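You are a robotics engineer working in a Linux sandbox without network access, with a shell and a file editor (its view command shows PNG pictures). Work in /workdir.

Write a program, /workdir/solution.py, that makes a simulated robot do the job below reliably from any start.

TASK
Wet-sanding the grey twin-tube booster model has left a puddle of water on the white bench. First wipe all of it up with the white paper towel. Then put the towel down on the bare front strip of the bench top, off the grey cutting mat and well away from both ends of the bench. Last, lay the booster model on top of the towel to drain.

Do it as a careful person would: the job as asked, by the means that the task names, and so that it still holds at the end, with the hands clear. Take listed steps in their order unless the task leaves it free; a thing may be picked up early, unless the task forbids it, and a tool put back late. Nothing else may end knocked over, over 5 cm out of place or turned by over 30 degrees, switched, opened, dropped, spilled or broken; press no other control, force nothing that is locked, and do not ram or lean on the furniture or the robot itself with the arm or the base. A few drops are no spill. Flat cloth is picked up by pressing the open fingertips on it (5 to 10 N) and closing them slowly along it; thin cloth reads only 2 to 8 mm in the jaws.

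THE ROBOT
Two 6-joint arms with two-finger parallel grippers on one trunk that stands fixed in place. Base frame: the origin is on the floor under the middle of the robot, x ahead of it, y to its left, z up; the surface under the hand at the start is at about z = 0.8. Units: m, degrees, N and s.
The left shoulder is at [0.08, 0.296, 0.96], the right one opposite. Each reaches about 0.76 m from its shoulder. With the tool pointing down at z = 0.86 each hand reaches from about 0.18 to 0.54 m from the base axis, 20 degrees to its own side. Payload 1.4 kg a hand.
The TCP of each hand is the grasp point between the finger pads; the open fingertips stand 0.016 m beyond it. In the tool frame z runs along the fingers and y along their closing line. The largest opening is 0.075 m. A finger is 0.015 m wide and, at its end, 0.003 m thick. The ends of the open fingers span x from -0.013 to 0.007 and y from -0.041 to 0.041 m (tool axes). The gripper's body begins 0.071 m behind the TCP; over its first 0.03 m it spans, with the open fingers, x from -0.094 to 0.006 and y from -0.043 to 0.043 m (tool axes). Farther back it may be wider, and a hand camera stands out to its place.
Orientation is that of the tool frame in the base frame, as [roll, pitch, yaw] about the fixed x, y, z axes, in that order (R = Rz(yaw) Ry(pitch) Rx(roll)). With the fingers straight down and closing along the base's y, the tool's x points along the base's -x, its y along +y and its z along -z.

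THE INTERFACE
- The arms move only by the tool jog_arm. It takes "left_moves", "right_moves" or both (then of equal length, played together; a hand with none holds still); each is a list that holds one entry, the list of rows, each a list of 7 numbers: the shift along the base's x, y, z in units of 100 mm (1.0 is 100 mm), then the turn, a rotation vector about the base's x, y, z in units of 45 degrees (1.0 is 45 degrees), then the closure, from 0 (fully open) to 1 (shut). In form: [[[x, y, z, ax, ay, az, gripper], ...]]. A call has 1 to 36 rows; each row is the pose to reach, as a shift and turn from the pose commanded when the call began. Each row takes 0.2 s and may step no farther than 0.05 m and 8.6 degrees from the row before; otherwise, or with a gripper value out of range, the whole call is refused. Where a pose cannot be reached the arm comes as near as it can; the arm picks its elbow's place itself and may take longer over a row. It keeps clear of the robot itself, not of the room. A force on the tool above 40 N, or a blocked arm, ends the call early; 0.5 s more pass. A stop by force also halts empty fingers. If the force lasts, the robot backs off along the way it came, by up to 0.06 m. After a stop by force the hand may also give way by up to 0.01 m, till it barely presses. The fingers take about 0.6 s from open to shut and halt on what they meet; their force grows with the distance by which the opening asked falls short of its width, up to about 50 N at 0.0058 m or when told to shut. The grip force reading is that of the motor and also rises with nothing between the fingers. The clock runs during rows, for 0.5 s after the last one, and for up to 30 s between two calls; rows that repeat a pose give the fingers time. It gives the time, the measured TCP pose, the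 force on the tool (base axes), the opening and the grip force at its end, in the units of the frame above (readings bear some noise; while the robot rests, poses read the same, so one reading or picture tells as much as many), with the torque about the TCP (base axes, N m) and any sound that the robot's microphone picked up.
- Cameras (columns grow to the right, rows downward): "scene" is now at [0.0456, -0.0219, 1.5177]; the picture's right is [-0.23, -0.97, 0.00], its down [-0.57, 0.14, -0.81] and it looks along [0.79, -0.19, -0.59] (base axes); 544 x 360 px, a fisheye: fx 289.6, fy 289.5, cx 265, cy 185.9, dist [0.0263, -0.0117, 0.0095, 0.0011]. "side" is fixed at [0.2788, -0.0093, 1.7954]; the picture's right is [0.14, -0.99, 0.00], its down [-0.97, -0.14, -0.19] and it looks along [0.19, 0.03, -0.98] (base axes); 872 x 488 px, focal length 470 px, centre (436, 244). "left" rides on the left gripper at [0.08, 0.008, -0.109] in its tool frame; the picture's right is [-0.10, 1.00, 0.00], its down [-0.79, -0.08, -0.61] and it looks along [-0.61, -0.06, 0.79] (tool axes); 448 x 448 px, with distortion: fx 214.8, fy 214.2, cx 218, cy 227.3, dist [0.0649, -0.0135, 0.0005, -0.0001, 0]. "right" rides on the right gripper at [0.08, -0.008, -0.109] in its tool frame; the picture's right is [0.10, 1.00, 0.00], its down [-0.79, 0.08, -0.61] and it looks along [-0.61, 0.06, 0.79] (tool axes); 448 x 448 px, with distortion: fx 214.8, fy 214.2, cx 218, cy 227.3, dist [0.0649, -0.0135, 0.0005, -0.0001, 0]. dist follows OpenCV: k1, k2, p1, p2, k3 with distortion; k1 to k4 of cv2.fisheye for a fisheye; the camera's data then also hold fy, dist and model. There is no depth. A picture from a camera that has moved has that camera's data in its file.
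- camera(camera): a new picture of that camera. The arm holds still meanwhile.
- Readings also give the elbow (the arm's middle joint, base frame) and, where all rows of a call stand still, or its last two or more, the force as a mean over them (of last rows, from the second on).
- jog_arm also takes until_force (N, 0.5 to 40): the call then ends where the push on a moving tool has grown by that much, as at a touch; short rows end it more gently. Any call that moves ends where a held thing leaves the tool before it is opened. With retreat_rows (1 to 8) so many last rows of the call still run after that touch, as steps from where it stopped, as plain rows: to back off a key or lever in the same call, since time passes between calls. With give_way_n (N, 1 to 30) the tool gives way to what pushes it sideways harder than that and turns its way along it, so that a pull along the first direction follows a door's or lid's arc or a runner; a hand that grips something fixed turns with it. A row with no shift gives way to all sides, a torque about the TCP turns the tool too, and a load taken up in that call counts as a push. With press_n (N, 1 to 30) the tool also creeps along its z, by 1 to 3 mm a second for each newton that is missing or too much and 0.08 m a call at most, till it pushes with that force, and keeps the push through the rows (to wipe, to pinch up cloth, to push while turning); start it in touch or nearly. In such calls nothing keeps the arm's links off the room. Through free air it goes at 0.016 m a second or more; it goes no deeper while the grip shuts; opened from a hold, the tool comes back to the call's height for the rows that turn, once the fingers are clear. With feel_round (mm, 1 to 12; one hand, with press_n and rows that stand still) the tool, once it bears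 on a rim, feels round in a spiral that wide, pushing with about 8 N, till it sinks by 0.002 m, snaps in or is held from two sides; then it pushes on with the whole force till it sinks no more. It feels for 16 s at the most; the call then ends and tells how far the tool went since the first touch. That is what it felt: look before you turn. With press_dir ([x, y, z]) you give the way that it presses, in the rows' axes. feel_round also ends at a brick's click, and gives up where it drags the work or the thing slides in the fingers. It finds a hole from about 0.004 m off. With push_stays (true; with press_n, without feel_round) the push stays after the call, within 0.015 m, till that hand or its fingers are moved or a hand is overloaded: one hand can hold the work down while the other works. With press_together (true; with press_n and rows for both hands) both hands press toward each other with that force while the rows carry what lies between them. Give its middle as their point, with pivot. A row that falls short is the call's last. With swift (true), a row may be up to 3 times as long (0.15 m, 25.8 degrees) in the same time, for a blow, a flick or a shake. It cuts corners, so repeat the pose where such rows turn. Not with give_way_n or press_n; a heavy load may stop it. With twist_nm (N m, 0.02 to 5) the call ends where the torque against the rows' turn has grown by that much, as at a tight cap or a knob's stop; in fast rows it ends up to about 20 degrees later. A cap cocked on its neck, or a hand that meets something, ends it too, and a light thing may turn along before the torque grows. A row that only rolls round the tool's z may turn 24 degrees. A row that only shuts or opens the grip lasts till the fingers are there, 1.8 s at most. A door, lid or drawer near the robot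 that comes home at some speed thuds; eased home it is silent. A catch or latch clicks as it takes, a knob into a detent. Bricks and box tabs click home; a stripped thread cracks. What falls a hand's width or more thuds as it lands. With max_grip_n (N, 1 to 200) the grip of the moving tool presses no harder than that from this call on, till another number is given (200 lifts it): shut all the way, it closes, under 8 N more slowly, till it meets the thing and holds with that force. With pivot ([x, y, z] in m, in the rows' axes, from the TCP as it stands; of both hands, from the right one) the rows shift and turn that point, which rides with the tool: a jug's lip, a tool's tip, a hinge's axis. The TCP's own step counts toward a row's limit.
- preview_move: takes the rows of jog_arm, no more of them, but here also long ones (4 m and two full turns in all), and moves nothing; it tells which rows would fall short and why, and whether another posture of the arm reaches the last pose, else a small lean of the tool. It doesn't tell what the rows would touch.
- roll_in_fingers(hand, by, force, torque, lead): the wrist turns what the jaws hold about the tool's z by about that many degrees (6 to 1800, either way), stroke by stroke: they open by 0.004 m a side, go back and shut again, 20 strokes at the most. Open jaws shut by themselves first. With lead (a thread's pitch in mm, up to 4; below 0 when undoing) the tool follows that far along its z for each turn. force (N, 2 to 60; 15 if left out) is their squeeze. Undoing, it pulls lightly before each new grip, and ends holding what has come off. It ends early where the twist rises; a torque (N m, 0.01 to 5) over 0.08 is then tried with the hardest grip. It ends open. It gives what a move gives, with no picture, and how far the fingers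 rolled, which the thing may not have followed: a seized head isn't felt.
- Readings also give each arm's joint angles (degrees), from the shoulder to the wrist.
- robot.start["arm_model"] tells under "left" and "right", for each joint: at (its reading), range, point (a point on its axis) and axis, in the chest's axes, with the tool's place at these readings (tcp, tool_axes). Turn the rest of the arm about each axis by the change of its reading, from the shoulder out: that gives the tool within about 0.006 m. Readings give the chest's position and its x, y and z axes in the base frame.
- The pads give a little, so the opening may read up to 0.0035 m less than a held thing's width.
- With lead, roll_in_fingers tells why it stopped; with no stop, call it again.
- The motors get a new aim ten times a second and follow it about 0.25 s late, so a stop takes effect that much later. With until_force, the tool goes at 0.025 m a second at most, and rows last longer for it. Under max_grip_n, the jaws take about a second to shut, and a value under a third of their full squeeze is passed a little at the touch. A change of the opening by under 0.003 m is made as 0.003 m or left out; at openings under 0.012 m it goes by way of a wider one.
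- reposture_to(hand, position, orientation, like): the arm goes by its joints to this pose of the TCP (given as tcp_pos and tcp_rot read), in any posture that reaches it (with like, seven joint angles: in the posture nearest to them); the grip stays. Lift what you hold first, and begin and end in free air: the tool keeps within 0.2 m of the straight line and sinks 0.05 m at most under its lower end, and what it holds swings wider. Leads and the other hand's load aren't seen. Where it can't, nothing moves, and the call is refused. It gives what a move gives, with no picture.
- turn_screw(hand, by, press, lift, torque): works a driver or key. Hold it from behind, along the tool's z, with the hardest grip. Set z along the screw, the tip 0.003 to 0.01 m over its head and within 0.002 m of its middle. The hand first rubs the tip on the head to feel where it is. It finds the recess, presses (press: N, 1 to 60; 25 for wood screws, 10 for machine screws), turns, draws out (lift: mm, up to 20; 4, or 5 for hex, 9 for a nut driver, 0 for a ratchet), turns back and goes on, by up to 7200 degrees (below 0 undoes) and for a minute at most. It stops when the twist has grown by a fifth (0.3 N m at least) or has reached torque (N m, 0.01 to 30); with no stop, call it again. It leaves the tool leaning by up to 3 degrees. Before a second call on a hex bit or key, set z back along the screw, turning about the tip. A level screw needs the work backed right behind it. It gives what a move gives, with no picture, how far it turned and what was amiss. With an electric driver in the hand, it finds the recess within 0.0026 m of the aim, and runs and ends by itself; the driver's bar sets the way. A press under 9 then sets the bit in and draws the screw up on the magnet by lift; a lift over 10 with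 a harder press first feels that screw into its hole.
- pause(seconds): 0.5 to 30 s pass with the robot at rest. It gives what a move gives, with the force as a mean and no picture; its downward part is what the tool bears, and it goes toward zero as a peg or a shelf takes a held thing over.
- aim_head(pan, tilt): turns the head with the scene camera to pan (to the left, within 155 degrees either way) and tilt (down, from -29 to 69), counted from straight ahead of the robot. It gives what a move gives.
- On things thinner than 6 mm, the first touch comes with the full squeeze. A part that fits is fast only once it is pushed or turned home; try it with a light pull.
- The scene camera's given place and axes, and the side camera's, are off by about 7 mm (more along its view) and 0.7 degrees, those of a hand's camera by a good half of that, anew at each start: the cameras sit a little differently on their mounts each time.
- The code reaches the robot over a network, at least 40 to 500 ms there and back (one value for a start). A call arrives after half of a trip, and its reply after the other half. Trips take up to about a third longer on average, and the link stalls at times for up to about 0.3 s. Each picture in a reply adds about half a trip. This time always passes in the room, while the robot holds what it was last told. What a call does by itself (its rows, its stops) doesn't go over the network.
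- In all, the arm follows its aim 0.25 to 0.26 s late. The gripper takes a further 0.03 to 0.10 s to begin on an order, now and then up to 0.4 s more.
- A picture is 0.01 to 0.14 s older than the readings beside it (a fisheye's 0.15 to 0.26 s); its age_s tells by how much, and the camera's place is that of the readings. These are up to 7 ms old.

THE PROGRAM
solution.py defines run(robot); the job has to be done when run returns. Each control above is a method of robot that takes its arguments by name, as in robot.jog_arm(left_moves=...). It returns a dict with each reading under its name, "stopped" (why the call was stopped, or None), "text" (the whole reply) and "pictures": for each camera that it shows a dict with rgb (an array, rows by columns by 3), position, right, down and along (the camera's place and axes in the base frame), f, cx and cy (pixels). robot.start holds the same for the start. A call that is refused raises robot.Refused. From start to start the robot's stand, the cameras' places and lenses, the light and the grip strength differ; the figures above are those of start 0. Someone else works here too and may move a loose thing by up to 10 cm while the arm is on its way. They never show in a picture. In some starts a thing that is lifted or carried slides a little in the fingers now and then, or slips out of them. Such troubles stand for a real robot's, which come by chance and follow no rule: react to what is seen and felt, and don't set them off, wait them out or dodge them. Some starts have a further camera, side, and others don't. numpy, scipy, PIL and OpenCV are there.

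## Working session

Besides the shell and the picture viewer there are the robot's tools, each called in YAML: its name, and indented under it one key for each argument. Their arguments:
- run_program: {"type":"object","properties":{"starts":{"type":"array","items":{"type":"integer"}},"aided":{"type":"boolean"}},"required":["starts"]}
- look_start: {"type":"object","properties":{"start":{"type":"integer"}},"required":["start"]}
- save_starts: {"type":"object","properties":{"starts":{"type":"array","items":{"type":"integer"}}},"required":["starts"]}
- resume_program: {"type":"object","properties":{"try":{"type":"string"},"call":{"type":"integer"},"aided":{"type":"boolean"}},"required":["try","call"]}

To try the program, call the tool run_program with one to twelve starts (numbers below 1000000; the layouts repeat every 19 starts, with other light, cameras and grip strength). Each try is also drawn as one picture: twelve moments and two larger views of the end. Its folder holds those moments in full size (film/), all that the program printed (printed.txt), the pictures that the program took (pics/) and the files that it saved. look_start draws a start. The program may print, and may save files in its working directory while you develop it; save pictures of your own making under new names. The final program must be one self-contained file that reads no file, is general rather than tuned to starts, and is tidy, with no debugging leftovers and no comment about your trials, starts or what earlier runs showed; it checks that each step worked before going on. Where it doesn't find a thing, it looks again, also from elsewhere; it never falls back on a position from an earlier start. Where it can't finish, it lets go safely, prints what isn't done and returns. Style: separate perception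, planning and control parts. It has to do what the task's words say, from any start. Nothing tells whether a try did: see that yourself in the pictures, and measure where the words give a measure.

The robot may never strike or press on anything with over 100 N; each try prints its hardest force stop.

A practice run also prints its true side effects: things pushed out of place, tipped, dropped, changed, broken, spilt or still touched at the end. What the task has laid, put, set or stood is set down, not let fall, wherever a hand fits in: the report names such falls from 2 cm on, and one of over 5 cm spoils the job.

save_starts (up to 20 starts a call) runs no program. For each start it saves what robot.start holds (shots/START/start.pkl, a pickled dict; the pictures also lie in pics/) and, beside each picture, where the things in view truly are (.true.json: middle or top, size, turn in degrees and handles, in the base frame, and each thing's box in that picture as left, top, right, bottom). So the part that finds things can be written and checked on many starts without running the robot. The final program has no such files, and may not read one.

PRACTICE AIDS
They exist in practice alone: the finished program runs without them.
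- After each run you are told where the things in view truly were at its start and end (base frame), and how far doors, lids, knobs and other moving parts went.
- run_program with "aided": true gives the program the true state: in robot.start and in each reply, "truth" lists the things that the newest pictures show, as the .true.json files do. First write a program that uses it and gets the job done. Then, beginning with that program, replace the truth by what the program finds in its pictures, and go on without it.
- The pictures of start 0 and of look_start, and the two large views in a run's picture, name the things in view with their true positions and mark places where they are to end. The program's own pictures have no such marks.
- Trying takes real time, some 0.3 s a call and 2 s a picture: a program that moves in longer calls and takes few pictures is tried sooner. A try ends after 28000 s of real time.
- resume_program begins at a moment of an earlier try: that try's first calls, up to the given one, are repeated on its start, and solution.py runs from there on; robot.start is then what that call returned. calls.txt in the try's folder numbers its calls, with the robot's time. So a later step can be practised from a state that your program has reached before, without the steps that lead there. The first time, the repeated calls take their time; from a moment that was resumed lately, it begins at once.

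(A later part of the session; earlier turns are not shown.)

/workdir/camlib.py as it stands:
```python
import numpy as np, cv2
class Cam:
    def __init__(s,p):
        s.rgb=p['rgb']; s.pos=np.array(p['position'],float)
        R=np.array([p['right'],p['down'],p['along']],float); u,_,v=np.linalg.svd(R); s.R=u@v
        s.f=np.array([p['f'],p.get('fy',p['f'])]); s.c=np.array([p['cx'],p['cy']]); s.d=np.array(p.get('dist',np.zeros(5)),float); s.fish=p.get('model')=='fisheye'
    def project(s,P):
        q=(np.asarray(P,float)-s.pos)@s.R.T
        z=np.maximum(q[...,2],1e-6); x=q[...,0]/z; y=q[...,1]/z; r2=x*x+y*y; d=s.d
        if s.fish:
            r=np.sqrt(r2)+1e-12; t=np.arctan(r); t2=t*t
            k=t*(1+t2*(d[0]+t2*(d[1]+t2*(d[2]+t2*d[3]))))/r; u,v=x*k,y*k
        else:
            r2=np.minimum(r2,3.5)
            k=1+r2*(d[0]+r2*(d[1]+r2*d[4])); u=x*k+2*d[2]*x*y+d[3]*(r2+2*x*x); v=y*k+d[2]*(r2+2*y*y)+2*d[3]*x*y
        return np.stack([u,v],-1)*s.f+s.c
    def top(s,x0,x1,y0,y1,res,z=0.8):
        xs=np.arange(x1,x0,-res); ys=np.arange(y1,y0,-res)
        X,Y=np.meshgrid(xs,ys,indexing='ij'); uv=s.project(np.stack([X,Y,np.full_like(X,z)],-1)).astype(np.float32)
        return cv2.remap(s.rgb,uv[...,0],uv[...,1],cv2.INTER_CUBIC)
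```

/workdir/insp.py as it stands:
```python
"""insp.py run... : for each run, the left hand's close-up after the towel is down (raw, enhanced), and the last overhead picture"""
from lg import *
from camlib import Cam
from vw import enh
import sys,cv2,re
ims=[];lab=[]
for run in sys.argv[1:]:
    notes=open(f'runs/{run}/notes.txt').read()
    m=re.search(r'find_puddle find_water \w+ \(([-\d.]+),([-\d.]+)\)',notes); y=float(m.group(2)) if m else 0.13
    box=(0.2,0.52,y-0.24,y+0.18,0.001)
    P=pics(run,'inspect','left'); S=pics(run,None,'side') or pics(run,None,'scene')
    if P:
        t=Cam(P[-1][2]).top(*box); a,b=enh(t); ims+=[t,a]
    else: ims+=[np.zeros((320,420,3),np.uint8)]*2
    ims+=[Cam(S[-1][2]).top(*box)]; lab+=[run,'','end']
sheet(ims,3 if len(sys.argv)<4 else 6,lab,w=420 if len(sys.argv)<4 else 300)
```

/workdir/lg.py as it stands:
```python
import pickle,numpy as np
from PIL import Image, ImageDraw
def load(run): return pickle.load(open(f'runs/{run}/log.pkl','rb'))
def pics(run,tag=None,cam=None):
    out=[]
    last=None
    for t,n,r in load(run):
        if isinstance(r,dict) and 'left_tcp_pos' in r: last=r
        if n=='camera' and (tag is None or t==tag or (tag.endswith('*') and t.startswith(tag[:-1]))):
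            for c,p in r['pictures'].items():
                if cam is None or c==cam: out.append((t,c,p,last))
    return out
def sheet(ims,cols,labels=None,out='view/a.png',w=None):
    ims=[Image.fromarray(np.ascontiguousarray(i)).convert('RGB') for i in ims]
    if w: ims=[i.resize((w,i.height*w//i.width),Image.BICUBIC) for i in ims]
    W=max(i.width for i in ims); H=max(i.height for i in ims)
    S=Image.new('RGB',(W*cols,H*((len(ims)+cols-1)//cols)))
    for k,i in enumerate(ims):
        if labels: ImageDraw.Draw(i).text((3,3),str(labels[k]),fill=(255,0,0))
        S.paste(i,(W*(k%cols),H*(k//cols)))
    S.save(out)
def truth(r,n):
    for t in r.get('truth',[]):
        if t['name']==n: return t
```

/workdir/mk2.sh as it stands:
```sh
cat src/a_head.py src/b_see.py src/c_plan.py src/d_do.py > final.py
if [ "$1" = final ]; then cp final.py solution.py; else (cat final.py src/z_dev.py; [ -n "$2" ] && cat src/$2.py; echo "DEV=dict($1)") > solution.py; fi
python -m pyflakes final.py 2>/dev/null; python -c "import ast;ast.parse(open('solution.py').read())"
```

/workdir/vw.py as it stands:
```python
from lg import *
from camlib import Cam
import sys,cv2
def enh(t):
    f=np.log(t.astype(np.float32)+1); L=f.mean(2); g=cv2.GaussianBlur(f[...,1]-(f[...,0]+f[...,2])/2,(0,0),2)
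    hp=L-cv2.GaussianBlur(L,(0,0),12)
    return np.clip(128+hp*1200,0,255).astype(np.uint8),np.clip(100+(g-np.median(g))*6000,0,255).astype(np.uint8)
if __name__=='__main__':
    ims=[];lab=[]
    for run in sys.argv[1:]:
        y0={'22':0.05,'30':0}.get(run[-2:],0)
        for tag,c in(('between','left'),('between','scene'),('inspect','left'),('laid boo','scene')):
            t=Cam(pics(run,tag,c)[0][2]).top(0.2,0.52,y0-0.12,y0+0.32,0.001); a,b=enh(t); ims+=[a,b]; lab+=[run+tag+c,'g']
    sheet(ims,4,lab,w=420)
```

```bash
cd /workdir && sh mk2.sh "inspect=1,noside=1"
```

```text
(no output)
```

run_program:
  starts: [126,106,135,150,140,151,110,130,143,117]

```text
start 126: the program ran to its end; ended at 224 s after 107 calls; force stops 0; side effects: none; picture: runs/049_start126/film.png
truly, at the start (base frame, m): paper towel middle [0.61, -0.06, 0.802], its own corners [[0.475, -0.146, 0.803], [0.754, -0.129, 0.803], [0.745, 0.026, 0.802], [0.466, 0.009, 0.803]], 100% lying open; bench front top [0.345, 0.05, 0.8], turned -90.0 degrees; twin booster model middle [0.603, 0.146, 0.818], turned -126.0 degrees; unpainted model wing middle [0.55, 0.475, 0.802], turned -95.0 degrees; display base middle [0.58, -0.225, 0.81], turned -90.0 degrees; black clamp handle middle [0.625, 0.405, 0.807], turned to -0.0 degrees (shut 0.0, open 40.0); curled sandpaper middle [0.66, 0.123, 0.804], its own corners [[0.66, 0.152, 0.802], [0.634, 0.112, 0.802], [0.661, 0.094, 0.802], [0.687, 0.135, 0.802]], 100% lying open; spring clamp middle [0.637, 0.417, 0.807], turned -52.0 degrees; flat sandpaper middle [0.656, 0.401, 0.8], its own corners [[0.629, 0.416, 0.8], [0.651, 0.371, 0.8], [0.682, 0.386, 0.8], [0.66, 0.431, 0.8]], 100% lying open; cutting mat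 middle [0.672, 0.101, 0.801], turned -90.0 degrees; stirring stick middle [0.515, 0.57, 0.801], turned -87.0 degrees; wide brush middle [0.593, -0.317, 0.804], turned 1.0 degrees
truly, at the end (base frame, m): paper towel middle [0.303, 0.091, 0.801], its own corners [[0.339, -0.03, 0.8], [0.37, 0.195, 0.8], [0.265, 0.222, 0.804], [0.249, -0.027, 0.805]], 46% lying open; bench front top [0.345, 0.05, 0.8], turned -90.0 degrees; twin booster model middle [0.315, 0.119, 0.817], turned -89.0 degrees; vice jaw middle [0.282, -0.74, 0.85], slid to 0.0 (shut 0.0, open 0.08); vice screw bar middle [0.195, -0.74, 0.846], turned to 0.0 degrees (shut 0.0, open 200.0); stirring stick middle [0.515, 0.57, 0.801], turned -87.0 degrees; unpainted model wing middle [0.55, 0.475, 0.802], turned -95.0 degrees; booth fan switch middle [0.604, -0.436, 0.831], turned to -13.0 degrees (shut -13.0, open 13.0); booth light switch middle [0.604, -0.464, 0.831], turned to -13.0 degrees (shut -13.0, open 13.0); fine brush middle [0.61, -0.377, 0.804], turned 7.0 degrees; round brush middle [0.601, -0.344, 0.804], turned 4.0 degrees; coarse sanding stick middle [0.575, 0.62, 0.804], turned -93.0 degrees; wide brush middle [0.593, -0.317, 0.804], turned 1.0 degrees; black clamp handle middle [0.625, 0.405, 0.807], turned to -0.0 degrees (shut 0.0, open 40.0); display base middle [0.58, -0.225, 0.81], turned -90.0 degrees; spring clamp middle [0.637, 0.417, 0.807], turned -52.0 degrees
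truly, parts that move: black clamp handle turns from 0 (shut) to 40 (open) degrees: -0 at the start, -0 to -0 on the way, -0 at the end; vice jaw slides from 0 (shut) to 80 (open) mm: 0 at the start, 0 to 0 on the way, 0 at the end; vice screw bar turns from 0 (shut) to 200 (open) degrees: 0 at the start, 0 to 0 on the way, 0 at the end; booth fan switch turns from -13 (shut) to 13 (open) degrees: -13 at the start, -13 to -13 on the way, -13 at the end; booth light switch turns from -13 (shut) to 13 (open) degrees: -13 at the start, -13 to -13 on the way, -13 at the end; shaker switch turns from -13 (shut) to 13 (open) degrees: -13 at the start, -13 to -13 on the way, -13 at the end
Done.
{} cuts 0 real 1044

start 106: the program ran to its end; ended at 187 s after 74 calls; force stops 0; side effects: none; picture: runs/049_start106/film.png
truly, at the start (base frame, m): paper towel middle [0.61, -0.11, 0.802], its own corners [[0.475, -0.196, 0.803], [0.754, -0.179, 0.803], [0.745, -0.024, 0.802], [0.466, -0.041, 0.803]], 100% lying open; bench front top [0.345, 0.0, 0.8], turned -90.0 degrees; twin booster model middle [0.603, 0.096, 0.818], turned -126.0 degrees; display base middle [0.58, -0.275, 0.81], turned -90.0 degrees; curled sandpaper middle [0.66, 0.073, 0.804], its own corners [[0.66, 0.102, 0.802], [0.634, 0.062, 0.802], [0.661, 0.044, 0.802], [0.687, 0.085, 0.802]], 100% lying open; wide brush middle [0.593, -0.367, 0.804], turned 1.0 degrees; cutting mat middle [0.672, 0.051, 0.801], turned -90.0 degrees; unpainted model wing middle [0.55, 0.425, 0.802], turned -95.0 degrees; black clamp handle middle [0.625, 0.355, 0.807], turned to -0.0 degrees (shut 0.0, open 40.0); round brush middle [0.601, -0.394, 0.804], turned 4.0 degrees
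truly, at the end (base frame, m): paper towel middle [0.307, 0.063, 0.802], its own corners [[0.345, -0.073, 0.8], [0.345, 0.193, 0.811], [0.264, 0.187, 0.8], [0.261, -0.056, 0.807]], 50% lying open; bench front top [0.345, 0.0, 0.8], turned -90.0 degrees; twin booster model middle [0.313, 0.035, 0.817], turned -87.0 degrees; stirring stick middle [0.515, 0.52, 0.801], turned -87.0 degrees; unpainted model wing middle [0.55, 0.425, 0.802], turned -95.0 degrees; vice jaw middle [0.282, -0.79, 0.85], slid to 0.0 (shut 0.0, open 0.08); vice screw bar middle [0.195, -0.79, 0.846], turned to 0.0 degrees (shut 0.0, open 200.0); booth fan switch middle [0.604, -0.486, 0.831], turned to -13.0 degrees (shut -13.0, open 13.0); booth light switch middle [0.604, -0.514, 0.831], turned to -13.0 degrees (shut -13.0, open 13.0); coarse sanding stick middle [0.575, 0.57, 0.804], turned -93.0 degrees; round brush middle [0.601, -0.394, 0.804], turned 4.0 degrees; fine brush middle [0.61, -0.427, 0.804], turned 7.0 degrees; wide brush middle [0.593, -0.367, 0.804], turned 1.0 degrees; display base middle [0.58, -0.275, 0.81], turned -90.0 degrees; paint shaker cord middle [0.466, 0.754, 0.807]; shaker switch middle [0.598, 0.616, 0.832], turned to -13.0 degrees (shut -13.0, open 13.0)
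truly, parts that move: black clamp handle turns from 0 (shut) to 40 (open) degrees: -0 at the start, -0 to -0 on the way, -0 at the end; vice jaw slides from 0 (shut) to 80 (open) mm: 0 at the start, 0 to 0 on the way, 0 at the end; vice screw bar turns from 0 (shut) to 200 (open) degrees: 0 at the start, 0 to 0 on the way, 0 at the end; booth fan switch turns from -13 (shut) to 13 (open) degrees: -13 at the start, -13 to -13 on the way, -13 at the end; booth light switch turns from -13 (shut) to 13 (open) degrees: -13 at the start, -13 to -13 on the way, -13 at the end; shaker switch turns from -13 (shut) to 13 (open) degrees: -13 at the start, -13 to -13 on the way, -13 at the end
Done.
{} cuts 0 real 784

start 135: the program ran to its end; ended at 178 s after 83 calls; force stops 0; side effects: none; picture: runs/049_start135/film.png
truly, at the start (base frame, m): paper towel middle [0.61, -0.11, 0.802], its own corners [[0.475, -0.196, 0.803], [0.754, -0.179, 0.803], [0.745, -0.024, 0.802], [0.466, -0.041, 0.803]], 100% lying open; bench front top [0.345, 0.0, 0.8], turned -90.0 degrees; twin booster model middle [0.603, 0.097, 0.818], turned -126.0 degrees; curled sandpaper middle [0.66, 0.073, 0.804], its own corners [[0.66, 0.102, 0.802], [0.634, 0.062, 0.802], [0.661, 0.045, 0.802], [0.687, 0.085, 0.802]], 100% lying open; display base middle [0.58, -0.275, 0.81], turned -90.0 degrees; unpainted model wing middle [0.55, 0.425, 0.802], turned -95.0 degrees; black clamp handle middle [0.625, 0.355, 0.807], turned to -0.0 degrees (shut 0.0, open 40.0); cutting mat middle [0.672, 0.051, 0.801], turned -90.0 degrees; spring clamp middle [0.637, 0.367, 0.807], turned -52.0 degrees
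truly, at the end (base frame, m): paper towel middle [0.305, 0.052, 0.801], its own corners [[0.36, -0.066, 0.8], [0.365, 0.187, 0.801], [0.268, 0.183, 0.8], [0.268, -0.076, 0.807]], 54% lying open; bench front top [0.345, 0.0, 0.8], turned -90.0 degrees; twin booster model middle [0.311, 0.031, 0.817], turned -88.0 degrees; stirring stick middle [0.515, 0.52, 0.801], turned -87.0 degrees; unpainted model wing middle [0.55, 0.425, 0.802], turned -95.0 degrees; vice jaw middle [0.282, -0.79, 0.85], slid to 0.0 (shut 0.0, open 0.08); booth fan switch middle [0.604, -0.486, 0.831], turned to -13.0 degrees (shut -13.0, open 13.0); vice screw bar middle [0.195, -0.79, 0.846], turned to 0.0 degrees (shut 0.0, open 200.0); booth light switch middle [0.604, -0.514, 0.831], turned to -13.0 degrees (shut -13.0, open 13.0); coarse sanding stick middle [0.575, 0.57, 0.804], turned -93.0 degrees; round brush middle [0.601, -0.394, 0.804], turned 4.0 degrees; fine brush middle [0.61, -0.427, 0.804], turned 7.0 degrees; wide brush middle [0.593, -0.366, 0.804], turned 1.0 degrees; display base middle [0.58, -0.275, 0.81], turned -90.0 degrees; paint shaker cord middle [0.466, 0.754, 0.807]; shaker switch middle [0.598, 0.616, 0.832], turned to -13.0 degrees (shut -13.0, open 13.0)
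truly, parts that move: black clamp handle turns from 0 (shut) to 40 (open) degrees: -0 at the start, -0 to -0 on the way, -0 at the end; vice jaw slides from 0 (shut) to 80 (open) mm: 0 at the start, 0 to 0 on the way, 0 at the end; vice screw bar turns from 0 (shut) to 200 (open) degrees: 0 at the start, 0 to 0 on the way, 0 at the end; booth fan switch turns from -13 (shut) to 13 (open) degrees: -13 at the start, -13 to -13 on the way, -13 at the end; booth light switch turns from -13 (shut) to 13 (open) degrees: -13 at the start, -13 to -13 on the way, -13 at the end; shaker switch turns from -13 (shut) to 13 (open) degrees: -13 at the start, -13 to -13 on the way, -13 at the end
Done.
{} cuts 0 real 753

start 150: the program ran to its end; ended at 277 s after 126 calls; force stops 0; side effects: none; picture: runs/049_start150/film.png
truly, at the start (base frame, m): paper towel middle [0.61, -0.11, 0.802], its own corners [[0.475, -0.196, 0.803], [0.754, -0.179, 0.803], [0.745, -0.024, 0.802], [0.466, -0.041, 0.803]], 100% lying open; bench front top [0.345, 0.0, 0.8], turned -90.0 degrees; twin booster model middle [0.603, 0.096, 0.818], turned -126.0 degrees; display base middle [0.58, -0.275, 0.81], turned -90.0 degrees; curled sandpaper middle [0.66, 0.073, 0.804], its own corners [[0.66, 0.102, 0.802], [0.634, 0.062, 0.802], [0.661, 0.044, 0.802], [0.687, 0.085, 0.802]], 100% lying open; cutting mat middle [0.672, 0.051, 0.801], turned -90.0 degrees; wide brush middle [0.593, -0.367, 0.804], turned 1.0 degrees; unpainted model wing middle [0.55, 0.425, 0.802], turned -95.0 degrees; black clamp handle middle [0.625, 0.355, 0.807], turned to -0.0 degrees (shut 0.0, open 40.0); round brush middle [0.601, -0.394, 0.804], turned 4.0 degrees
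truly, at the end (base frame, m): paper towel middle [0.277, 0.061, 0.801], its own corners [[0.322, -0.068, 0.8], [0.344, 0.188, 0.8], [0.249, 0.195, 0.8], [0.236, -0.066, 0.8]], 55% lying open; bench front top [0.345, 0.0, 0.8], turned -90.0 degrees; twin booster model middle [0.288, 0.035, 0.817], turned -91.0 degrees; stirring stick middle [0.515, 0.52, 0.801], turned -87.0 degrees; unpainted model wing middle [0.55, 0.425, 0.802], turned -95.0 degrees; vice jaw middle [0.282, -0.79, 0.85], slid to 0.0 (shut 0.0, open 0.08); booth fan switch middle [0.604, -0.486, 0.831], turned to -13.0 degrees (shut -13.0, open 13.0); coarse sanding stick middle [0.575, 0.57, 0.804], turned -93.0 degrees; round brush middle [0.601, -0.394, 0.804], turned 4.0 degrees; fine brush middle [0.61, -0.427, 0.804], turned 7.0 degrees; wide brush middle [0.593, -0.367, 0.804], turned 1.0 degrees; display base middle [0.58, -0.275, 0.81], turned -90.0 degrees; paint shaker cord middle [0.466, 0.754, 0.807]; paint shaker plug middle [0.35, 0.853, 0.88], turned 0.0 degrees; black clamp handle middle [0.625, 0.355, 0.807], turned to -0.0 degrees (shut 0.0, open 40.0); spring clamp middle [0.637, 0.367, 0.807], turned -52.0 degrees
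truly, parts that move: black clamp handle turns from 0 (shut) to 40 (open) degrees: -0 at the start, -0 to -0 on the way, -0 at the end; vice jaw slides from 0 (shut) to 80 (open) mm: 0 at the start, 0 to 0 on the way, 0 at the end; vice screw bar turns from 0 (shut) to 200 (open) degrees: 0 at the start, 0 to 0 on the way, 0 at the end; booth fan switch turns from -13 (shut) to 13 (open) degrees: -13 at the start, -13 to -13 on the way, -13 at the end; shaker switch turns from -13 (shut) to 13 (open) degrees: -13 at the start, -13 to -13 on the way, -13 at the end; booth light switch turns from -13 (shut) to 13 (open) degrees: -13 at the start, -13 to -13 on the way, -13 at the end
Done.
{'take_first_corner': 5, 'pinch': 6, 'pinch_up': 5, 'level_fingers': 5} cuts 5 real 906

start 140: the program ran to its end; ended at 150 s after 74 calls; force stops 0; side effects: none; picture: runs/049_start140/film.png
truly, at the start (base frame, m): paper towel middle [0.61, -0.16, 0.802], its own corners [[0.475, -0.246, 0.803], [0.754, -0.229, 0.803], [0.745, -0.074, 0.802], [0.466, -0.091, 0.803]], 100% lying open; bench front top [0.345, -0.05, 0.8], turned -90.0 degrees; twin booster model middle [0.603, 0.046, 0.818], turned -126.0 degrees; curled sandpaper middle [0.66, 0.023, 0.804], its own corners [[0.66, 0.052, 0.802], [0.634, 0.012, 0.802], [0.661, -0.006, 0.802], [0.687, 0.035, 0.802]], 100% lying open; unpainted model wing middle [0.55, 0.375, 0.802], turned -95.0 degrees; black clamp handle middle [0.625, 0.305, 0.807], turned to -0.0 degrees (shut 0.0, open 40.0); cutting mat middle [0.672, 0.001, 0.801], turned -90.0 degrees; spring clamp middle [0.637, 0.317, 0.807], turned -52.0 degrees; flat sandpaper middle [0.656, 0.301, 0.8], its own corners [[0.629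, 0.316, 0.8], [0.651, 0.271, 0.8], [0.682, 0.286, 0.8], [0.66, 0.331, 0.8]], 100% lying open
truly, at the end (base frame, m): paper towel middle [0.299, 0.022, 0.801], its own corners [[0.355, -0.089, 0.8], [0.367, 0.144, 0.801], [0.255, 0.141, 0.8], [0.259, -0.104, 0.801]], 51% lying open; bench front top [0.345, -0.05, 0.8], turned -90.0 degrees; twin booster model middle [0.305, 0.028, 0.817], turned -96.0 degrees; stirring stick middle [0.515, 0.47, 0.801], turned -87.0 degrees; unpainted model wing middle [0.55, 0.375, 0.802], turned -95.0 degrees; paint shaker plug middle [0.35, 0.803, 0.88], turned 0.0 degrees; coarse sanding stick middle [0.575, 0.52, 0.804], turned -93.0 degrees; paint shaker cord middle [0.466, 0.704, 0.807]; wide brush middle [0.593, -0.417, 0.804], turned 1.0 degrees; round brush middle [0.601, -0.444, 0.804], turned 4.0 degrees; booth fan switch middle [0.604, -0.536, 0.831], turned to -13.0 degrees (shut -13.0, open 13.0); display base middle [0.58, -0.325, 0.81], turned -90.0 degrees; fine brush middle [0.61, -0.477, 0.804], turned 7.0 degrees; vice jaw middle [0.282, -0.84, 0.85], slid to 0.0 (shut 0.0, open 0.08); vice screw bar middle [0.195, -0.84, 0.846], turned to 0.0 degrees (shut 0.0, open 200.0); black clamp handle middle [0.625, 0.305, 0.807], turned to -0.0 degrees (shut 0.0, open 40.0)
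truly, parts that move: black clamp handle turns from 0 (shut) to 40 (open) degrees: -0 at the start, -0 to -0 on the way, -0 at the end; booth fan switch turns from -13 (shut) to 13 (open) degrees: -13 at the start, -13 to -13 on the way, -13 at the end; booth light switch turns from -13 (shut) to 13 (open) degrees: -13 at the start, -13 to -13 on the way, -13 at the end; vice screw bar turns from 0 (shut) to 200 (open) degrees: 0 at the start, 0 to 0 on the way, 0 at the end; vice jaw slides from 0 (shut) to 80 (open) mm: 0 at the start, 0 to 0 on the way, 0 at the end
Done.
{} cuts 0 real 684

start 151: the program ran to its end; ended at 197 s after 84 calls; force stops 0; side effects: none; picture: runs/049_start151/film.png
truly, at the start (base frame, m): paper towel middle [0.61, -0.11, 0.802], its own corners [[0.475, -0.196, 0.803], [0.754, -0.179, 0.803], [0.745, -0.024, 0.802], [0.466, -0.041, 0.803]], 100% lying open; bench front top [0.345, 0.0, 0.8], turned -90.0 degrees; twin booster model middle [0.603, 0.097, 0.818], turned -126.0 degrees; display base middle [0.58, -0.275, 0.81], turned -90.0 degrees; unpainted model wing middle [0.55, 0.425, 0.802], turned -95.0 degrees; wide brush middle [0.593, -0.366, 0.804], turned 1.0 degrees; curled sandpaper middle [0.66, 0.073, 0.804], its own corners [[0.66, 0.102, 0.802], [0.634, 0.062, 0.802], [0.661, 0.045, 0.802], [0.687, 0.085, 0.802]], 100% lying open; black clamp handle middle [0.625, 0.355, 0.807], turned to -0.0 degrees (shut 0.0, open 40.0); cutting mat middle [0.672, 0.051, 0.801], turned -90.0 degrees; round brush middle [0.601, -0.394, 0.804], turned 4.0 degrees; spring clamp middle [0.637, 0.367, 0.807], turned -52.0 degrees
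truly, at the end (base frame, m): paper towel middle [0.297, 0.075, 0.801], its own corners [[0.364, -0.045, 0.8], [0.349, 0.211, 0.801], [0.25, 0.198, 0.8], [0.26, -0.045, 0.81]], 55% lying open; bench front top [0.345, 0.0, 0.8], turned -90.0 degrees; twin booster model middle [0.305, 0.069, 0.817], turned -86.0 degrees; stirring stick middle [0.515, 0.52, 0.801], turned -87.0 degrees; unpainted model wing middle [0.55, 0.425, 0.802], turned -95.0 degrees; vice jaw middle [0.282, -0.79, 0.85], slid to 0.0 (shut 0.0, open 0.08); booth fan switch middle [0.604, -0.486, 0.831], turned to -13.0 degrees (shut -13.0, open 13.0); coarse sanding stick middle [0.575, 0.57, 0.804], turned -93.0 degrees; round brush middle [0.601, -0.394, 0.804], turned 4.0 degrees; fine brush middle [0.61, -0.427, 0.804], turned 7.0 degrees; wide brush middle [0.593, -0.366, 0.804], turned 1.0 degrees; paint shaker cord middle [0.466, 0.754, 0.807]; paint shaker plug middle [0.35, 0.853, 0.88], turned 0.0 degrees; shaker switch middle [0.598, 0.616, 0.832], turned to -13.0 degrees (shut -13.0, open 13.0); display base middle [0.58, -0.275, 0.81], turned -90.0 degrees; black clamp handle middle [0.625, 0.355, 0.807], turned to -0.0 degrees (shut 0.0, open 40.0)
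truly, parts that move: black clamp handle turns from 0 (shut) to 40 (open) degrees: -0 at the start, -0 to -0 on the way, -0 at the end; vice jaw slides from 0 (shut) to 80 (open) mm: 0 at the start, 0 to 0 on the way, 0 at the end; vice screw bar turns from 0 (shut) to 200 (open) degrees: 0 at the start, 0 to 0 on the way, 0 at the end; booth fan switch turns from -13 (shut) to 13 (open) degrees: -13 at the start, -13 to -13 on the way, -13 at the end; shaker switch turns from -13 (shut) to 13 (open) degrees: -13 at the start, -13 to -13 on the way, -13 at the end; booth light switch turns from -13 (shut) to 13 (open) degrees: -13 at the start, -13 to -13 on the way, -13 at the end
Done.
{} cuts 0 real 825

start 110: the program ran to its end; ended at 187 s after 98 calls; force stops 0; side effects: none; picture: runs/049_start110/film.png
truly, at the start (base frame, m): paper towel middle [0.61, -0.16, 0.802], its own corners [[0.475, -0.246, 0.803], [0.754, -0.229, 0.803], [0.745, -0.074, 0.802], [0.466, -0.091, 0.803]], 100% lying open; bench front top [0.345, -0.05, 0.8], turned -90.0 degrees; twin booster model middle [0.603, 0.047, 0.818], turned -126.0 degrees; unpainted model wing middle [0.55, 0.375, 0.802], turned -95.0 degrees; black clamp handle middle [0.625, 0.305, 0.807], turned to -0.0 degrees (shut 0.0, open 40.0); curled sandpaper middle [0.66, 0.023, 0.804], its own corners [[0.66, 0.052, 0.802], [0.634, 0.012, 0.802], [0.661, -0.005, 0.802], [0.687, 0.035, 0.802]], 100% lying open; spring clamp middle [0.637, 0.317, 0.807], turned -52.0 degrees; stirring stick middle [0.515, 0.47, 0.801], turned -87.0 degrees; cutting mat middle [0.672, 0.001, 0.801], turned -90.0 degrees
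truly, at the end (base frame, m): paper towel middle [0.299, 0.021, 0.801], its own corners [[0.37, -0.105, 0.8], [0.348, 0.154, 0.801], [0.252, 0.138, 0.8], [0.262, -0.098, 0.811]], 56% lying open; bench front top [0.345, -0.05, 0.8], turned -90.0 degrees; twin booster model middle [0.304, 0.008, 0.817], turned -86.0 degrees; stirring stick middle [0.515, 0.47, 0.801], turned -87.0 degrees; unpainted model wing middle [0.55, 0.375, 0.802], turned -95.0 degrees; paint shaker plug middle [0.35, 0.803, 0.88], turned 0.0 degrees; paint shaker cord middle [0.466, 0.704, 0.807]; coarse sanding stick middle [0.575, 0.52, 0.804], turned -93.0 degrees; booth fan switch middle [0.604, -0.536, 0.831], turned to -13.0 degrees (shut -13.0, open 13.0); wide brush middle [0.593, -0.416, 0.804], turned 1.0 degrees; round brush middle [0.601, -0.444, 0.804], turned 4.0 degrees; display base middle [0.58, -0.325, 0.81], turned -90.0 degrees; fine brush middle [0.61, -0.477, 0.804], turned 7.0 degrees; booth light switch middle [0.604, -0.564, 0.831], turned to -13.0 degrees (shut -13.0, open 13.0); vice jaw middle [0.282, -0.84, 0.85], slid to 0.0 (shut 0.0, open 0.08); black clamp handle middle [0.625, 0.305, 0.807], turned to -0.0 degrees (shut 0.0, open 40.0)
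truly, parts that move: black clamp handle turns from 0 (shut) to 40 (open) degrees: -0 at the start, -0 to -0 on the way, -0 at the end; booth fan switch turns from -13 (shut) to 13 (open) degrees: -13 at the start, -13 to -13 on the way, -13 at the end; booth light switch turns from -13 (shut) to 13 (open) degrees: -13 at the start, -13 to -13 on the way, -13 at the end; vice jaw slides from 0 (shut) to 80 (open) mm: 0 at the start, 0 to 0 on the way, 0 at the end; vice screw bar turns from 0 (shut) to 200 (open) degrees: 0 at the start, 0 to 0 on the way, 0 at the end; shaker switch turns from -13 (shut) to 13 (open) degrees: -13 at the start, -13 to -13 on the way, -13 at the end
Done.
{'grasp': 2, 'set_down': 2, 'release': 2} cuts 1 real 769

start 130: the program ran to its end; ended at 156 s after 75 calls; force stops 0; side effects: none; picture: runs/049_start130/film.png
truly, at the start (base frame, m): paper towel middle [0.61, -0.11, 0.802], its own corners [[0.475, -0.196, 0.803], [0.754, -0.179, 0.803], [0.745, -0.024, 0.802], [0.466, -0.041, 0.803]], 100% lying open; bench front top [0.345, 0.0, 0.8], turned -90.0 degrees; twin booster model middle [0.603, 0.097, 0.818], turned -126.0 degrees; display base middle [0.58, -0.275, 0.81], turned -90.0 degrees; curled sandpaper middle [0.66, 0.073, 0.804], its own corners [[0.66, 0.102, 0.802], [0.634, 0.062, 0.802], [0.661, 0.045, 0.802], [0.687, 0.085, 0.802]], 100% lying open; unpainted model wing middle [0.55, 0.425, 0.802], turned -95.0 degrees; black clamp handle middle [0.625, 0.355, 0.807], turned to -0.0 degrees (shut 0.0, open 40.0); wide brush middle [0.593, -0.366, 0.804], turned 1.0 degrees; cutting mat middle [0.672, 0.051, 0.801], turned -90.0 degrees; spring clamp middle [0.637, 0.367,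 0.807], turned -52.0 degrees; round brush middle [0.601, -0.394, 0.804], turned 4.0 degrees
truly, at the end (base frame, m): paper towel middle [0.308, 0.077, 0.801], its own corners [[0.358, -0.061, 0.8], [0.368, 0.205, 0.804], [0.253, 0.183, 0.8], [0.256, -0.039, 0.806]], 56% lying open; bench front top [0.345, 0.0, 0.8], turned -90.0 degrees; twin booster model middle [0.317, 0.049, 0.817], turned -92.0 degrees; stirring stick middle [0.515, 0.52, 0.801], turned -87.0 degrees; unpainted model wing middle [0.55, 0.425, 0.802], turned -95.0 degrees; vice jaw middle [0.282, -0.79, 0.85], slid to 0.0 (shut 0.0, open 0.08); vice screw bar middle [0.195, -0.79, 0.846], turned to 0.0 degrees (shut 0.0, open 200.0); booth fan switch middle [0.604, -0.486, 0.831], turned to -13.0 degrees (shut -13.0, open 13.0); coarse sanding stick middle [0.575, 0.57, 0.804], turned -93.0 degrees; booth light switch middle [0.604, -0.514, 0.831], turned to -13.0 degrees (shut -13.0, open 13.0); round brush middle [0.601, -0.394, 0.804], turned 4.0 degrees; fine brush middle [0.61, -0.427, 0.804], turned 7.0 degrees; wide brush middle [0.593, -0.366, 0.804], turned 1.0 degrees; shaker switch middle [0.598, 0.616, 0.832], turned to -13.0 degrees (shut -13.0, open 13.0); paint shaker cord middle [0.466, 0.754, 0.807]; display base middle [0.58, -0.275, 0.81], turned -90.0 degrees
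truly, parts that move: black clamp handle turns from 0 (shut) to 40 (open) degrees: -0 at the start, -0 to -0 on the way, -0 at the end; vice jaw slides from 0 (shut) to 80 (open) mm: 0 at the start, 0 to 0 on the way, 0 at the end; vice screw bar turns from 0 (shut) to 200 (open) degrees: 0 at the start, 0 to 0 on the way, 0 at the end; booth fan switch turns from -13 (shut) to 13 (open) degrees: -13 at the start, -13 to -13 on the way, -13 at the end; booth light switch turns from -13 (shut) to 13 (open) degrees: -13 at the start, -13 to -13 on the way, -13 at the end; shaker switch turns from -13 (shut) to 13 (open) degrees: -13 at the start, -13 to -13 on the way, -13 at the end
Done.
{} cuts 0 real 690

start 143: the program ran to its end; ended at 144 s after 75 calls; force stops 0; side effects: none; picture: runs/049_start143/film.png
truly, at the start (base frame, m): paper towel middle [0.61, -0.16, 0.802], its own corners [[0.475, -0.246, 0.803], [0.754, -0.229, 0.803], [0.745, -0.074, 0.802], [0.466, -0.091, 0.803]], 100% lying open; bench front top [0.345, -0.05, 0.8], turned -90.0 degrees; twin booster model middle [0.603, 0.046, 0.818], turned -126.0 degrees; unpainted model wing middle [0.55, 0.375, 0.802], turned -95.0 degrees; black clamp handle middle [0.625, 0.305, 0.807], turned to -0.0 degrees (shut 0.0, open 40.0); spring clamp middle [0.637, 0.317, 0.807], turned -52.0 degrees; curled sandpaper middle [0.66, 0.023, 0.804], its own corners [[0.66, 0.052, 0.802], [0.634, 0.012, 0.802], [0.661, -0.006, 0.802], [0.687, 0.035, 0.802]], 100% lying open; stirring stick middle [0.515, 0.47, 0.801], turned -87.0 degrees; flat sandpaper middle [0.656, 0.301, 0.8], its own corners [[0.629, 0.316, 0.8], [0.651, 0.271, 0.8], [0.682, 0.286, 0.8], [0.66,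 0.331, 0.8]], 100% lying open; cutting mat middle [0.672, 0.001, 0.801], turned -90.0 degrees; display base middle [0.58, -0.325, 0.81], turned -90.0 degrees
truly, at the end (base frame, m): paper towel middle [0.301, 0.02, 0.801], its own corners [[0.352, -0.114, 0.8], [0.355, 0.152, 0.813], [0.26, 0.147, 0.8], [0.258, -0.105, 0.811]], 54% lying open; bench front top [0.345, -0.05, 0.8], turned -90.0 degrees; twin booster model middle [0.301, -0.005, 0.817], turned -92.0 degrees; stirring stick middle [0.515, 0.47, 0.801], turned -87.0 degrees; unpainted model wing middle [0.55, 0.375, 0.802], turned -95.0 degrees; paint shaker plug middle [0.35, 0.803, 0.88], turned 0.0 degrees; paint shaker cord middle [0.466, 0.704, 0.807]; coarse sanding stick middle [0.575, 0.52, 0.804], turned -93.0 degrees; wide brush middle [0.593, -0.417, 0.804], turned 1.0 degrees; display base middle [0.58, -0.325, 0.81], turned -90.0 degrees; round brush middle [0.601, -0.444, 0.804], turned 4.0 degrees; booth fan switch middle [0.604, -0.536, 0.831], turned to -13.0 degrees (shut -13.0, open 13.0); fine brush middle [0.61, -0.477, 0.804], turned 7.0 degrees; shaker switch middle [0.598, 0.566, 0.832], turned to -13.0 degrees (shut -13.0, open 13.0); booth light switch middle [0.604, -0.564, 0.831], turned to -13.0 degrees (shut -13.0, open 13.0); reflector lamp plug middle [0.465, 0.803, 0.88], turned 0.0 degrees
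truly, parts that move: black clamp handle turns from 0 (shut) to 40 (open) degrees: -0 at the start, -0 to -0 on the way, -0 at the end; shaker switch turns from -13 (shut) to 13 (open) degrees: -13 at the start, -13 to -13 on the way, -13 at the end; booth fan switch turns from -13 (shut) to 13 (open) degrees: -13 at the start, -13 to -13 on the way, -13 at the end; booth light switch turns from -13 (shut) to 13 (open) degrees: -13 at the start, -13 to -13 on the way, -13 at the end; vice jaw slides from 0 (shut) to 80 (open) mm: 0 at the start, 0 to 0 on the way, 0 at the end; vice screw bar turns from 0 (shut) to 200 (open) degrees: 0 at the start, 0 to 0 on the way, 0 at the end
Done.
{} cuts 0 real 628

start 117: the program ran to its end; ended at 192 s after 85 calls; force stops 0; side effects: none; picture: runs/049_start117/film.png
truly, at the start (base frame, m): paper towel middle [0.61, -0.06, 0.802], its own corners [[0.475, -0.146, 0.803], [0.754, -0.129, 0.803], [0.745, 0.026, 0.802], [0.466, 0.009, 0.803]], 100% lying open; bench front top [0.345, 0.05, 0.8], turned -90.0 degrees; twin booster model middle [0.603, 0.146, 0.818], turned -126.0 degrees; display base middle [0.58, -0.225, 0.81], turned -90.0 degrees; curled sandpaper middle [0.66, 0.123, 0.804], its own corners [[0.66, 0.152, 0.802], [0.634, 0.112, 0.802], [0.661, 0.094, 0.802], [0.687, 0.135, 0.802]], 100% lying open; cutting mat middle [0.672, 0.101, 0.801], turned -90.0 degrees; black clamp handle middle [0.625, 0.405, 0.807], turned to -0.0 degrees (shut 0.0, open 40.0); unpainted model wing middle [0.55, 0.475, 0.802], turned -95.0 degrees
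truly, at the end (base frame, m): paper towel middle [0.309, 0.112, 0.801], its own corners [[0.363, -0.02, 0.8], [0.368, 0.243, 0.8], [0.257, 0.23, 0.807], [0.258, -0.009, 0.8]], 57% lying open; bench front top [0.345, 0.05, 0.8], turned -90.0 degrees; twin booster model middle [0.31, 0.092, 0.817], turned -93.0 degrees; vice jaw middle [0.282, -0.74, 0.85], slid to 0.0 (shut 0.0, open 0.08); vice screw bar middle [0.195, -0.74, 0.846], turned to 0.0 degrees (shut 0.0, open 200.0); stirring stick middle [0.515, 0.57, 0.801], turned -87.0 degrees; unpainted model wing middle [0.55, 0.475, 0.802], turned -95.0 degrees; booth light switch middle [0.604, -0.464, 0.831], turned to -13.0 degrees (shut -13.0, open 13.0); booth fan switch middle [0.604, -0.436, 0.831], turned to -13.0 degrees (shut -13.0, open 13.0); fine brush middle [0.61, -0.377, 0.804], turned 7.0 degrees; round brush middle [0.601, -0.344, 0.804], turned 4.0 degrees; coarse sanding stick middle [0.575, 0.62, 0.804], turned -93.0 degrees; wide brush middle [0.593, -0.317, 0.804], turned 1.0 degrees; black clamp handle middle [0.625, 0.405, 0.807], turned to -0.0 degrees (shut 0.0, open 40.0); spring clamp middle [0.637, 0.417, 0.807], turned -52.0 degrees; display base middle [0.58, -0.225, 0.81], turned -90.0 degrees
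truly, parts that move: black clamp handle turns from 0 (shut) to 40 (open) degrees: -0 at the start, -0 to -0 on the way, -0 at the end; vice jaw slides from 0 (shut) to 80 (open) mm: 0 at the start, 0 to 0 on the way, 0 at the end; vice screw bar turns from 0 (shut) to 200 (open) degrees: 0 at the start, 0 to 0 on the way, 0 at the end; booth light switch turns from -13 (shut) to 13 (open) degrees: -13 at the start, -13 to -13 on the way, -13 at the end; booth fan switch turns from -13 (shut) to 13 (open) degrees: -13 at the start, -13 to -13 on the way, -13 at the end; shaker switch turns from -13 (shut) to 13 (open) degrees: -13 at the start, -13 to -13 on the way, -13 at the end
Done.
{} cuts 0 real 765
```

```bash
cd /workdir && python insp.py $(ls runs | grep ^049); sed -n '1,/find_puddle/p' runs/049_start150/notes.txt | cut -c1-170; for d in runs/049*; do echo $(basename $d) $(grep find_drops $d/notes.txt | awk '{printf "%.0f ", $NF*1e6}') $(grep -E 'shifts' $d/notes.txt | cut -d' ' -f4-); done
```

```text
6 6.9 get_ready find_strip scene [ 0.211  0.523 -0.834  0.846]
6 6.9 get_ready ->  None
6 6.9 get_ready mounts {'left': array([ 1., -2.,  1.]), 'right': array([1., 7., 0.])}
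7 6.9 take_first_corner find_flat_towel scene (0.643,-0.102) a-1 s0.526 [0.28  0.155]
10 12.3 pinch find_corner hand (0.544,0.021) a16 s0.749 []
11 14.1 pinch CUT None ["right hand out of reach, approached as far as the arm can: row 1 (row 1: the arm can't take that pose from this posture; short by 0.006 m and 1.0
12 14.1 pinch find_corner hand (0.553,0.028) a15 s0.795 []
12 14.1 pinch find_corner scene (0.541,0.056) a28 s0.731 []
13 16.4 pinch_up CUT None ["right hand out of reach, approached as far as the arm can: row 1 (row 1: the arm can't take that pose from this posture; short by 0.008 m and 
14 19.6 level_fingers -> right None
16 24.0 pinch_up -> right False
16 24.0 pinch -> right None
16 24.0 take_first_corner ->  None
18 27.3 take_first_corner find_flat_towel scene (0.655,-0.130) a-1 s0.529 [0.28  0.155]
21 32.1 pinch find_corner hand None
21 32.1 pinch -> right None
21 32.1 take_first_corner ->  None
23 35.9 take_first_corner find_flat_towel scene (0.655,-0.130) a-1 s0.534 [0.28  0.155]
26 40.8 pinch find_corner hand (0.561,-0.006) a-24 s0.726 []
27 42.7 pinch CUT None ["right hand out of reach, approached as far as the arm can: row 1 (row 1: the arm can't take that pose from this posture; short by 0.009 m and 3.0
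28 42.7 pinch find_corner hand (0.578,0.002) a-26 s0.733 []
28 42.7 pinch find_corner scene (0.613,-0.001) a-49 s0.745 []
29 45.0 pinch_up CUT None ["right hand out of reach, approached as far as the arm can: row 1 (row 1: the arm can't take that pose from this posture; short by 0.007 m and 
30 48.3 level_fingers -> right None
32 52.9 pinch_up CUT None ["right hand out of reach, approached as far as the arm can: row 4 (row 4: the arm can't take that pose from this posture; short by 0.006 m and 
32 52.9 pinch_up -> right False
32 52.9 pinch -> right None
32 52.9 take_first_corner ->  None
34 56.0 take_first_corner find_flat_towel scene (0.607,-0.098) a0 s0.53 [0.28  0.155]
37 60.6 pinch find_corner hand (0.466,-0.045) a5 s0.994 []
39 62.6 pinch find_corner hand (0.466,-0.044) a8 s0.887 []
39 62.6 pinch find_corner scene (0.465,-0.042) a3 s0 []
42 69.0 level_fingers -> right None
44 73.4 pinch_up -> right False
44 73.4 pinch -> right None
44 73.4 take_first_corner ->  None
47 77.9 take_first_corner find_flat_towel scene (0.591,-0.100) a-1 s0.733 [0.28  0.155]
50 82.6 pinch find_corner hand (0.458,-0.028) a5 s0.966 []
52 84.7 pinch find_corner hand (0.460,-0.026) a4 s0.947 []
52 84.7 pinch find_corner scene (0.465,-0.042) a16 s0 []
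58 95.3 level_fingers -> right None
60 101.7 pinch_up -> right True
60 101.7 pinch -> right (0.460,-0.026) a4 s0.947 []
61 108.6 take_first_corner ->  None
61 108.6 find_puddle find_strip scene [ 0.178  0.49  -0.831  0.852]
049_start106 0 shifts {'scene': array([-3., 5., 0.])} towel (0.320,0.066) a94 s0.0185 [0.281 0.071]
049_start110 9 0 shifts {'scene': array([ 7., 15., 0.])} towel (0.311,0.028) a93 s0.0211 [0.269 0.081]
049_start117 330 166 0 shifts {'scene': array([-16., 2., 0.])} towel (0.310,0.102) a89 s0.0188 [0.26 0.079]
049_start126 132 423 170 152 23 15 0 shifts {'scene': array([0., 0., 0.])} towel (0.314,0.122) a90 s0 [0.266 0.095]
049_start130 0 shifts {'scene': array([ 4., -19., 0.])} towel (0.315,0.043) a89 s0.019 [0.26 0.081]
049_start135 55 39 0 shifts {'scene': array([-7., -0., 0.])} towel (0.306,0.036) a94 s0.015 [0.236 0.069]
049_start140 0 shifts {'scene': array([ -2., -10., 0.])} towel (0.306,0.020) a85 s0.0174 [0.259 0.075]
049_start143 0 shifts {'scene': array([-7., -0., 0.])} towel (0.309,0.024) a89 s0.0229 [0.273 0.088]
049_start150 278 231 0 shifts {'scene': array([-9., 17., 0.])} towel (0.298,0.071) a90 s0 [0.288 0.095]
049_start151 96 108 0 shifts {'scene': array([ 4., -3., 0.])} towel (0.309,0.100) a94 s0.0226 [0.278 0.09 ]
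```

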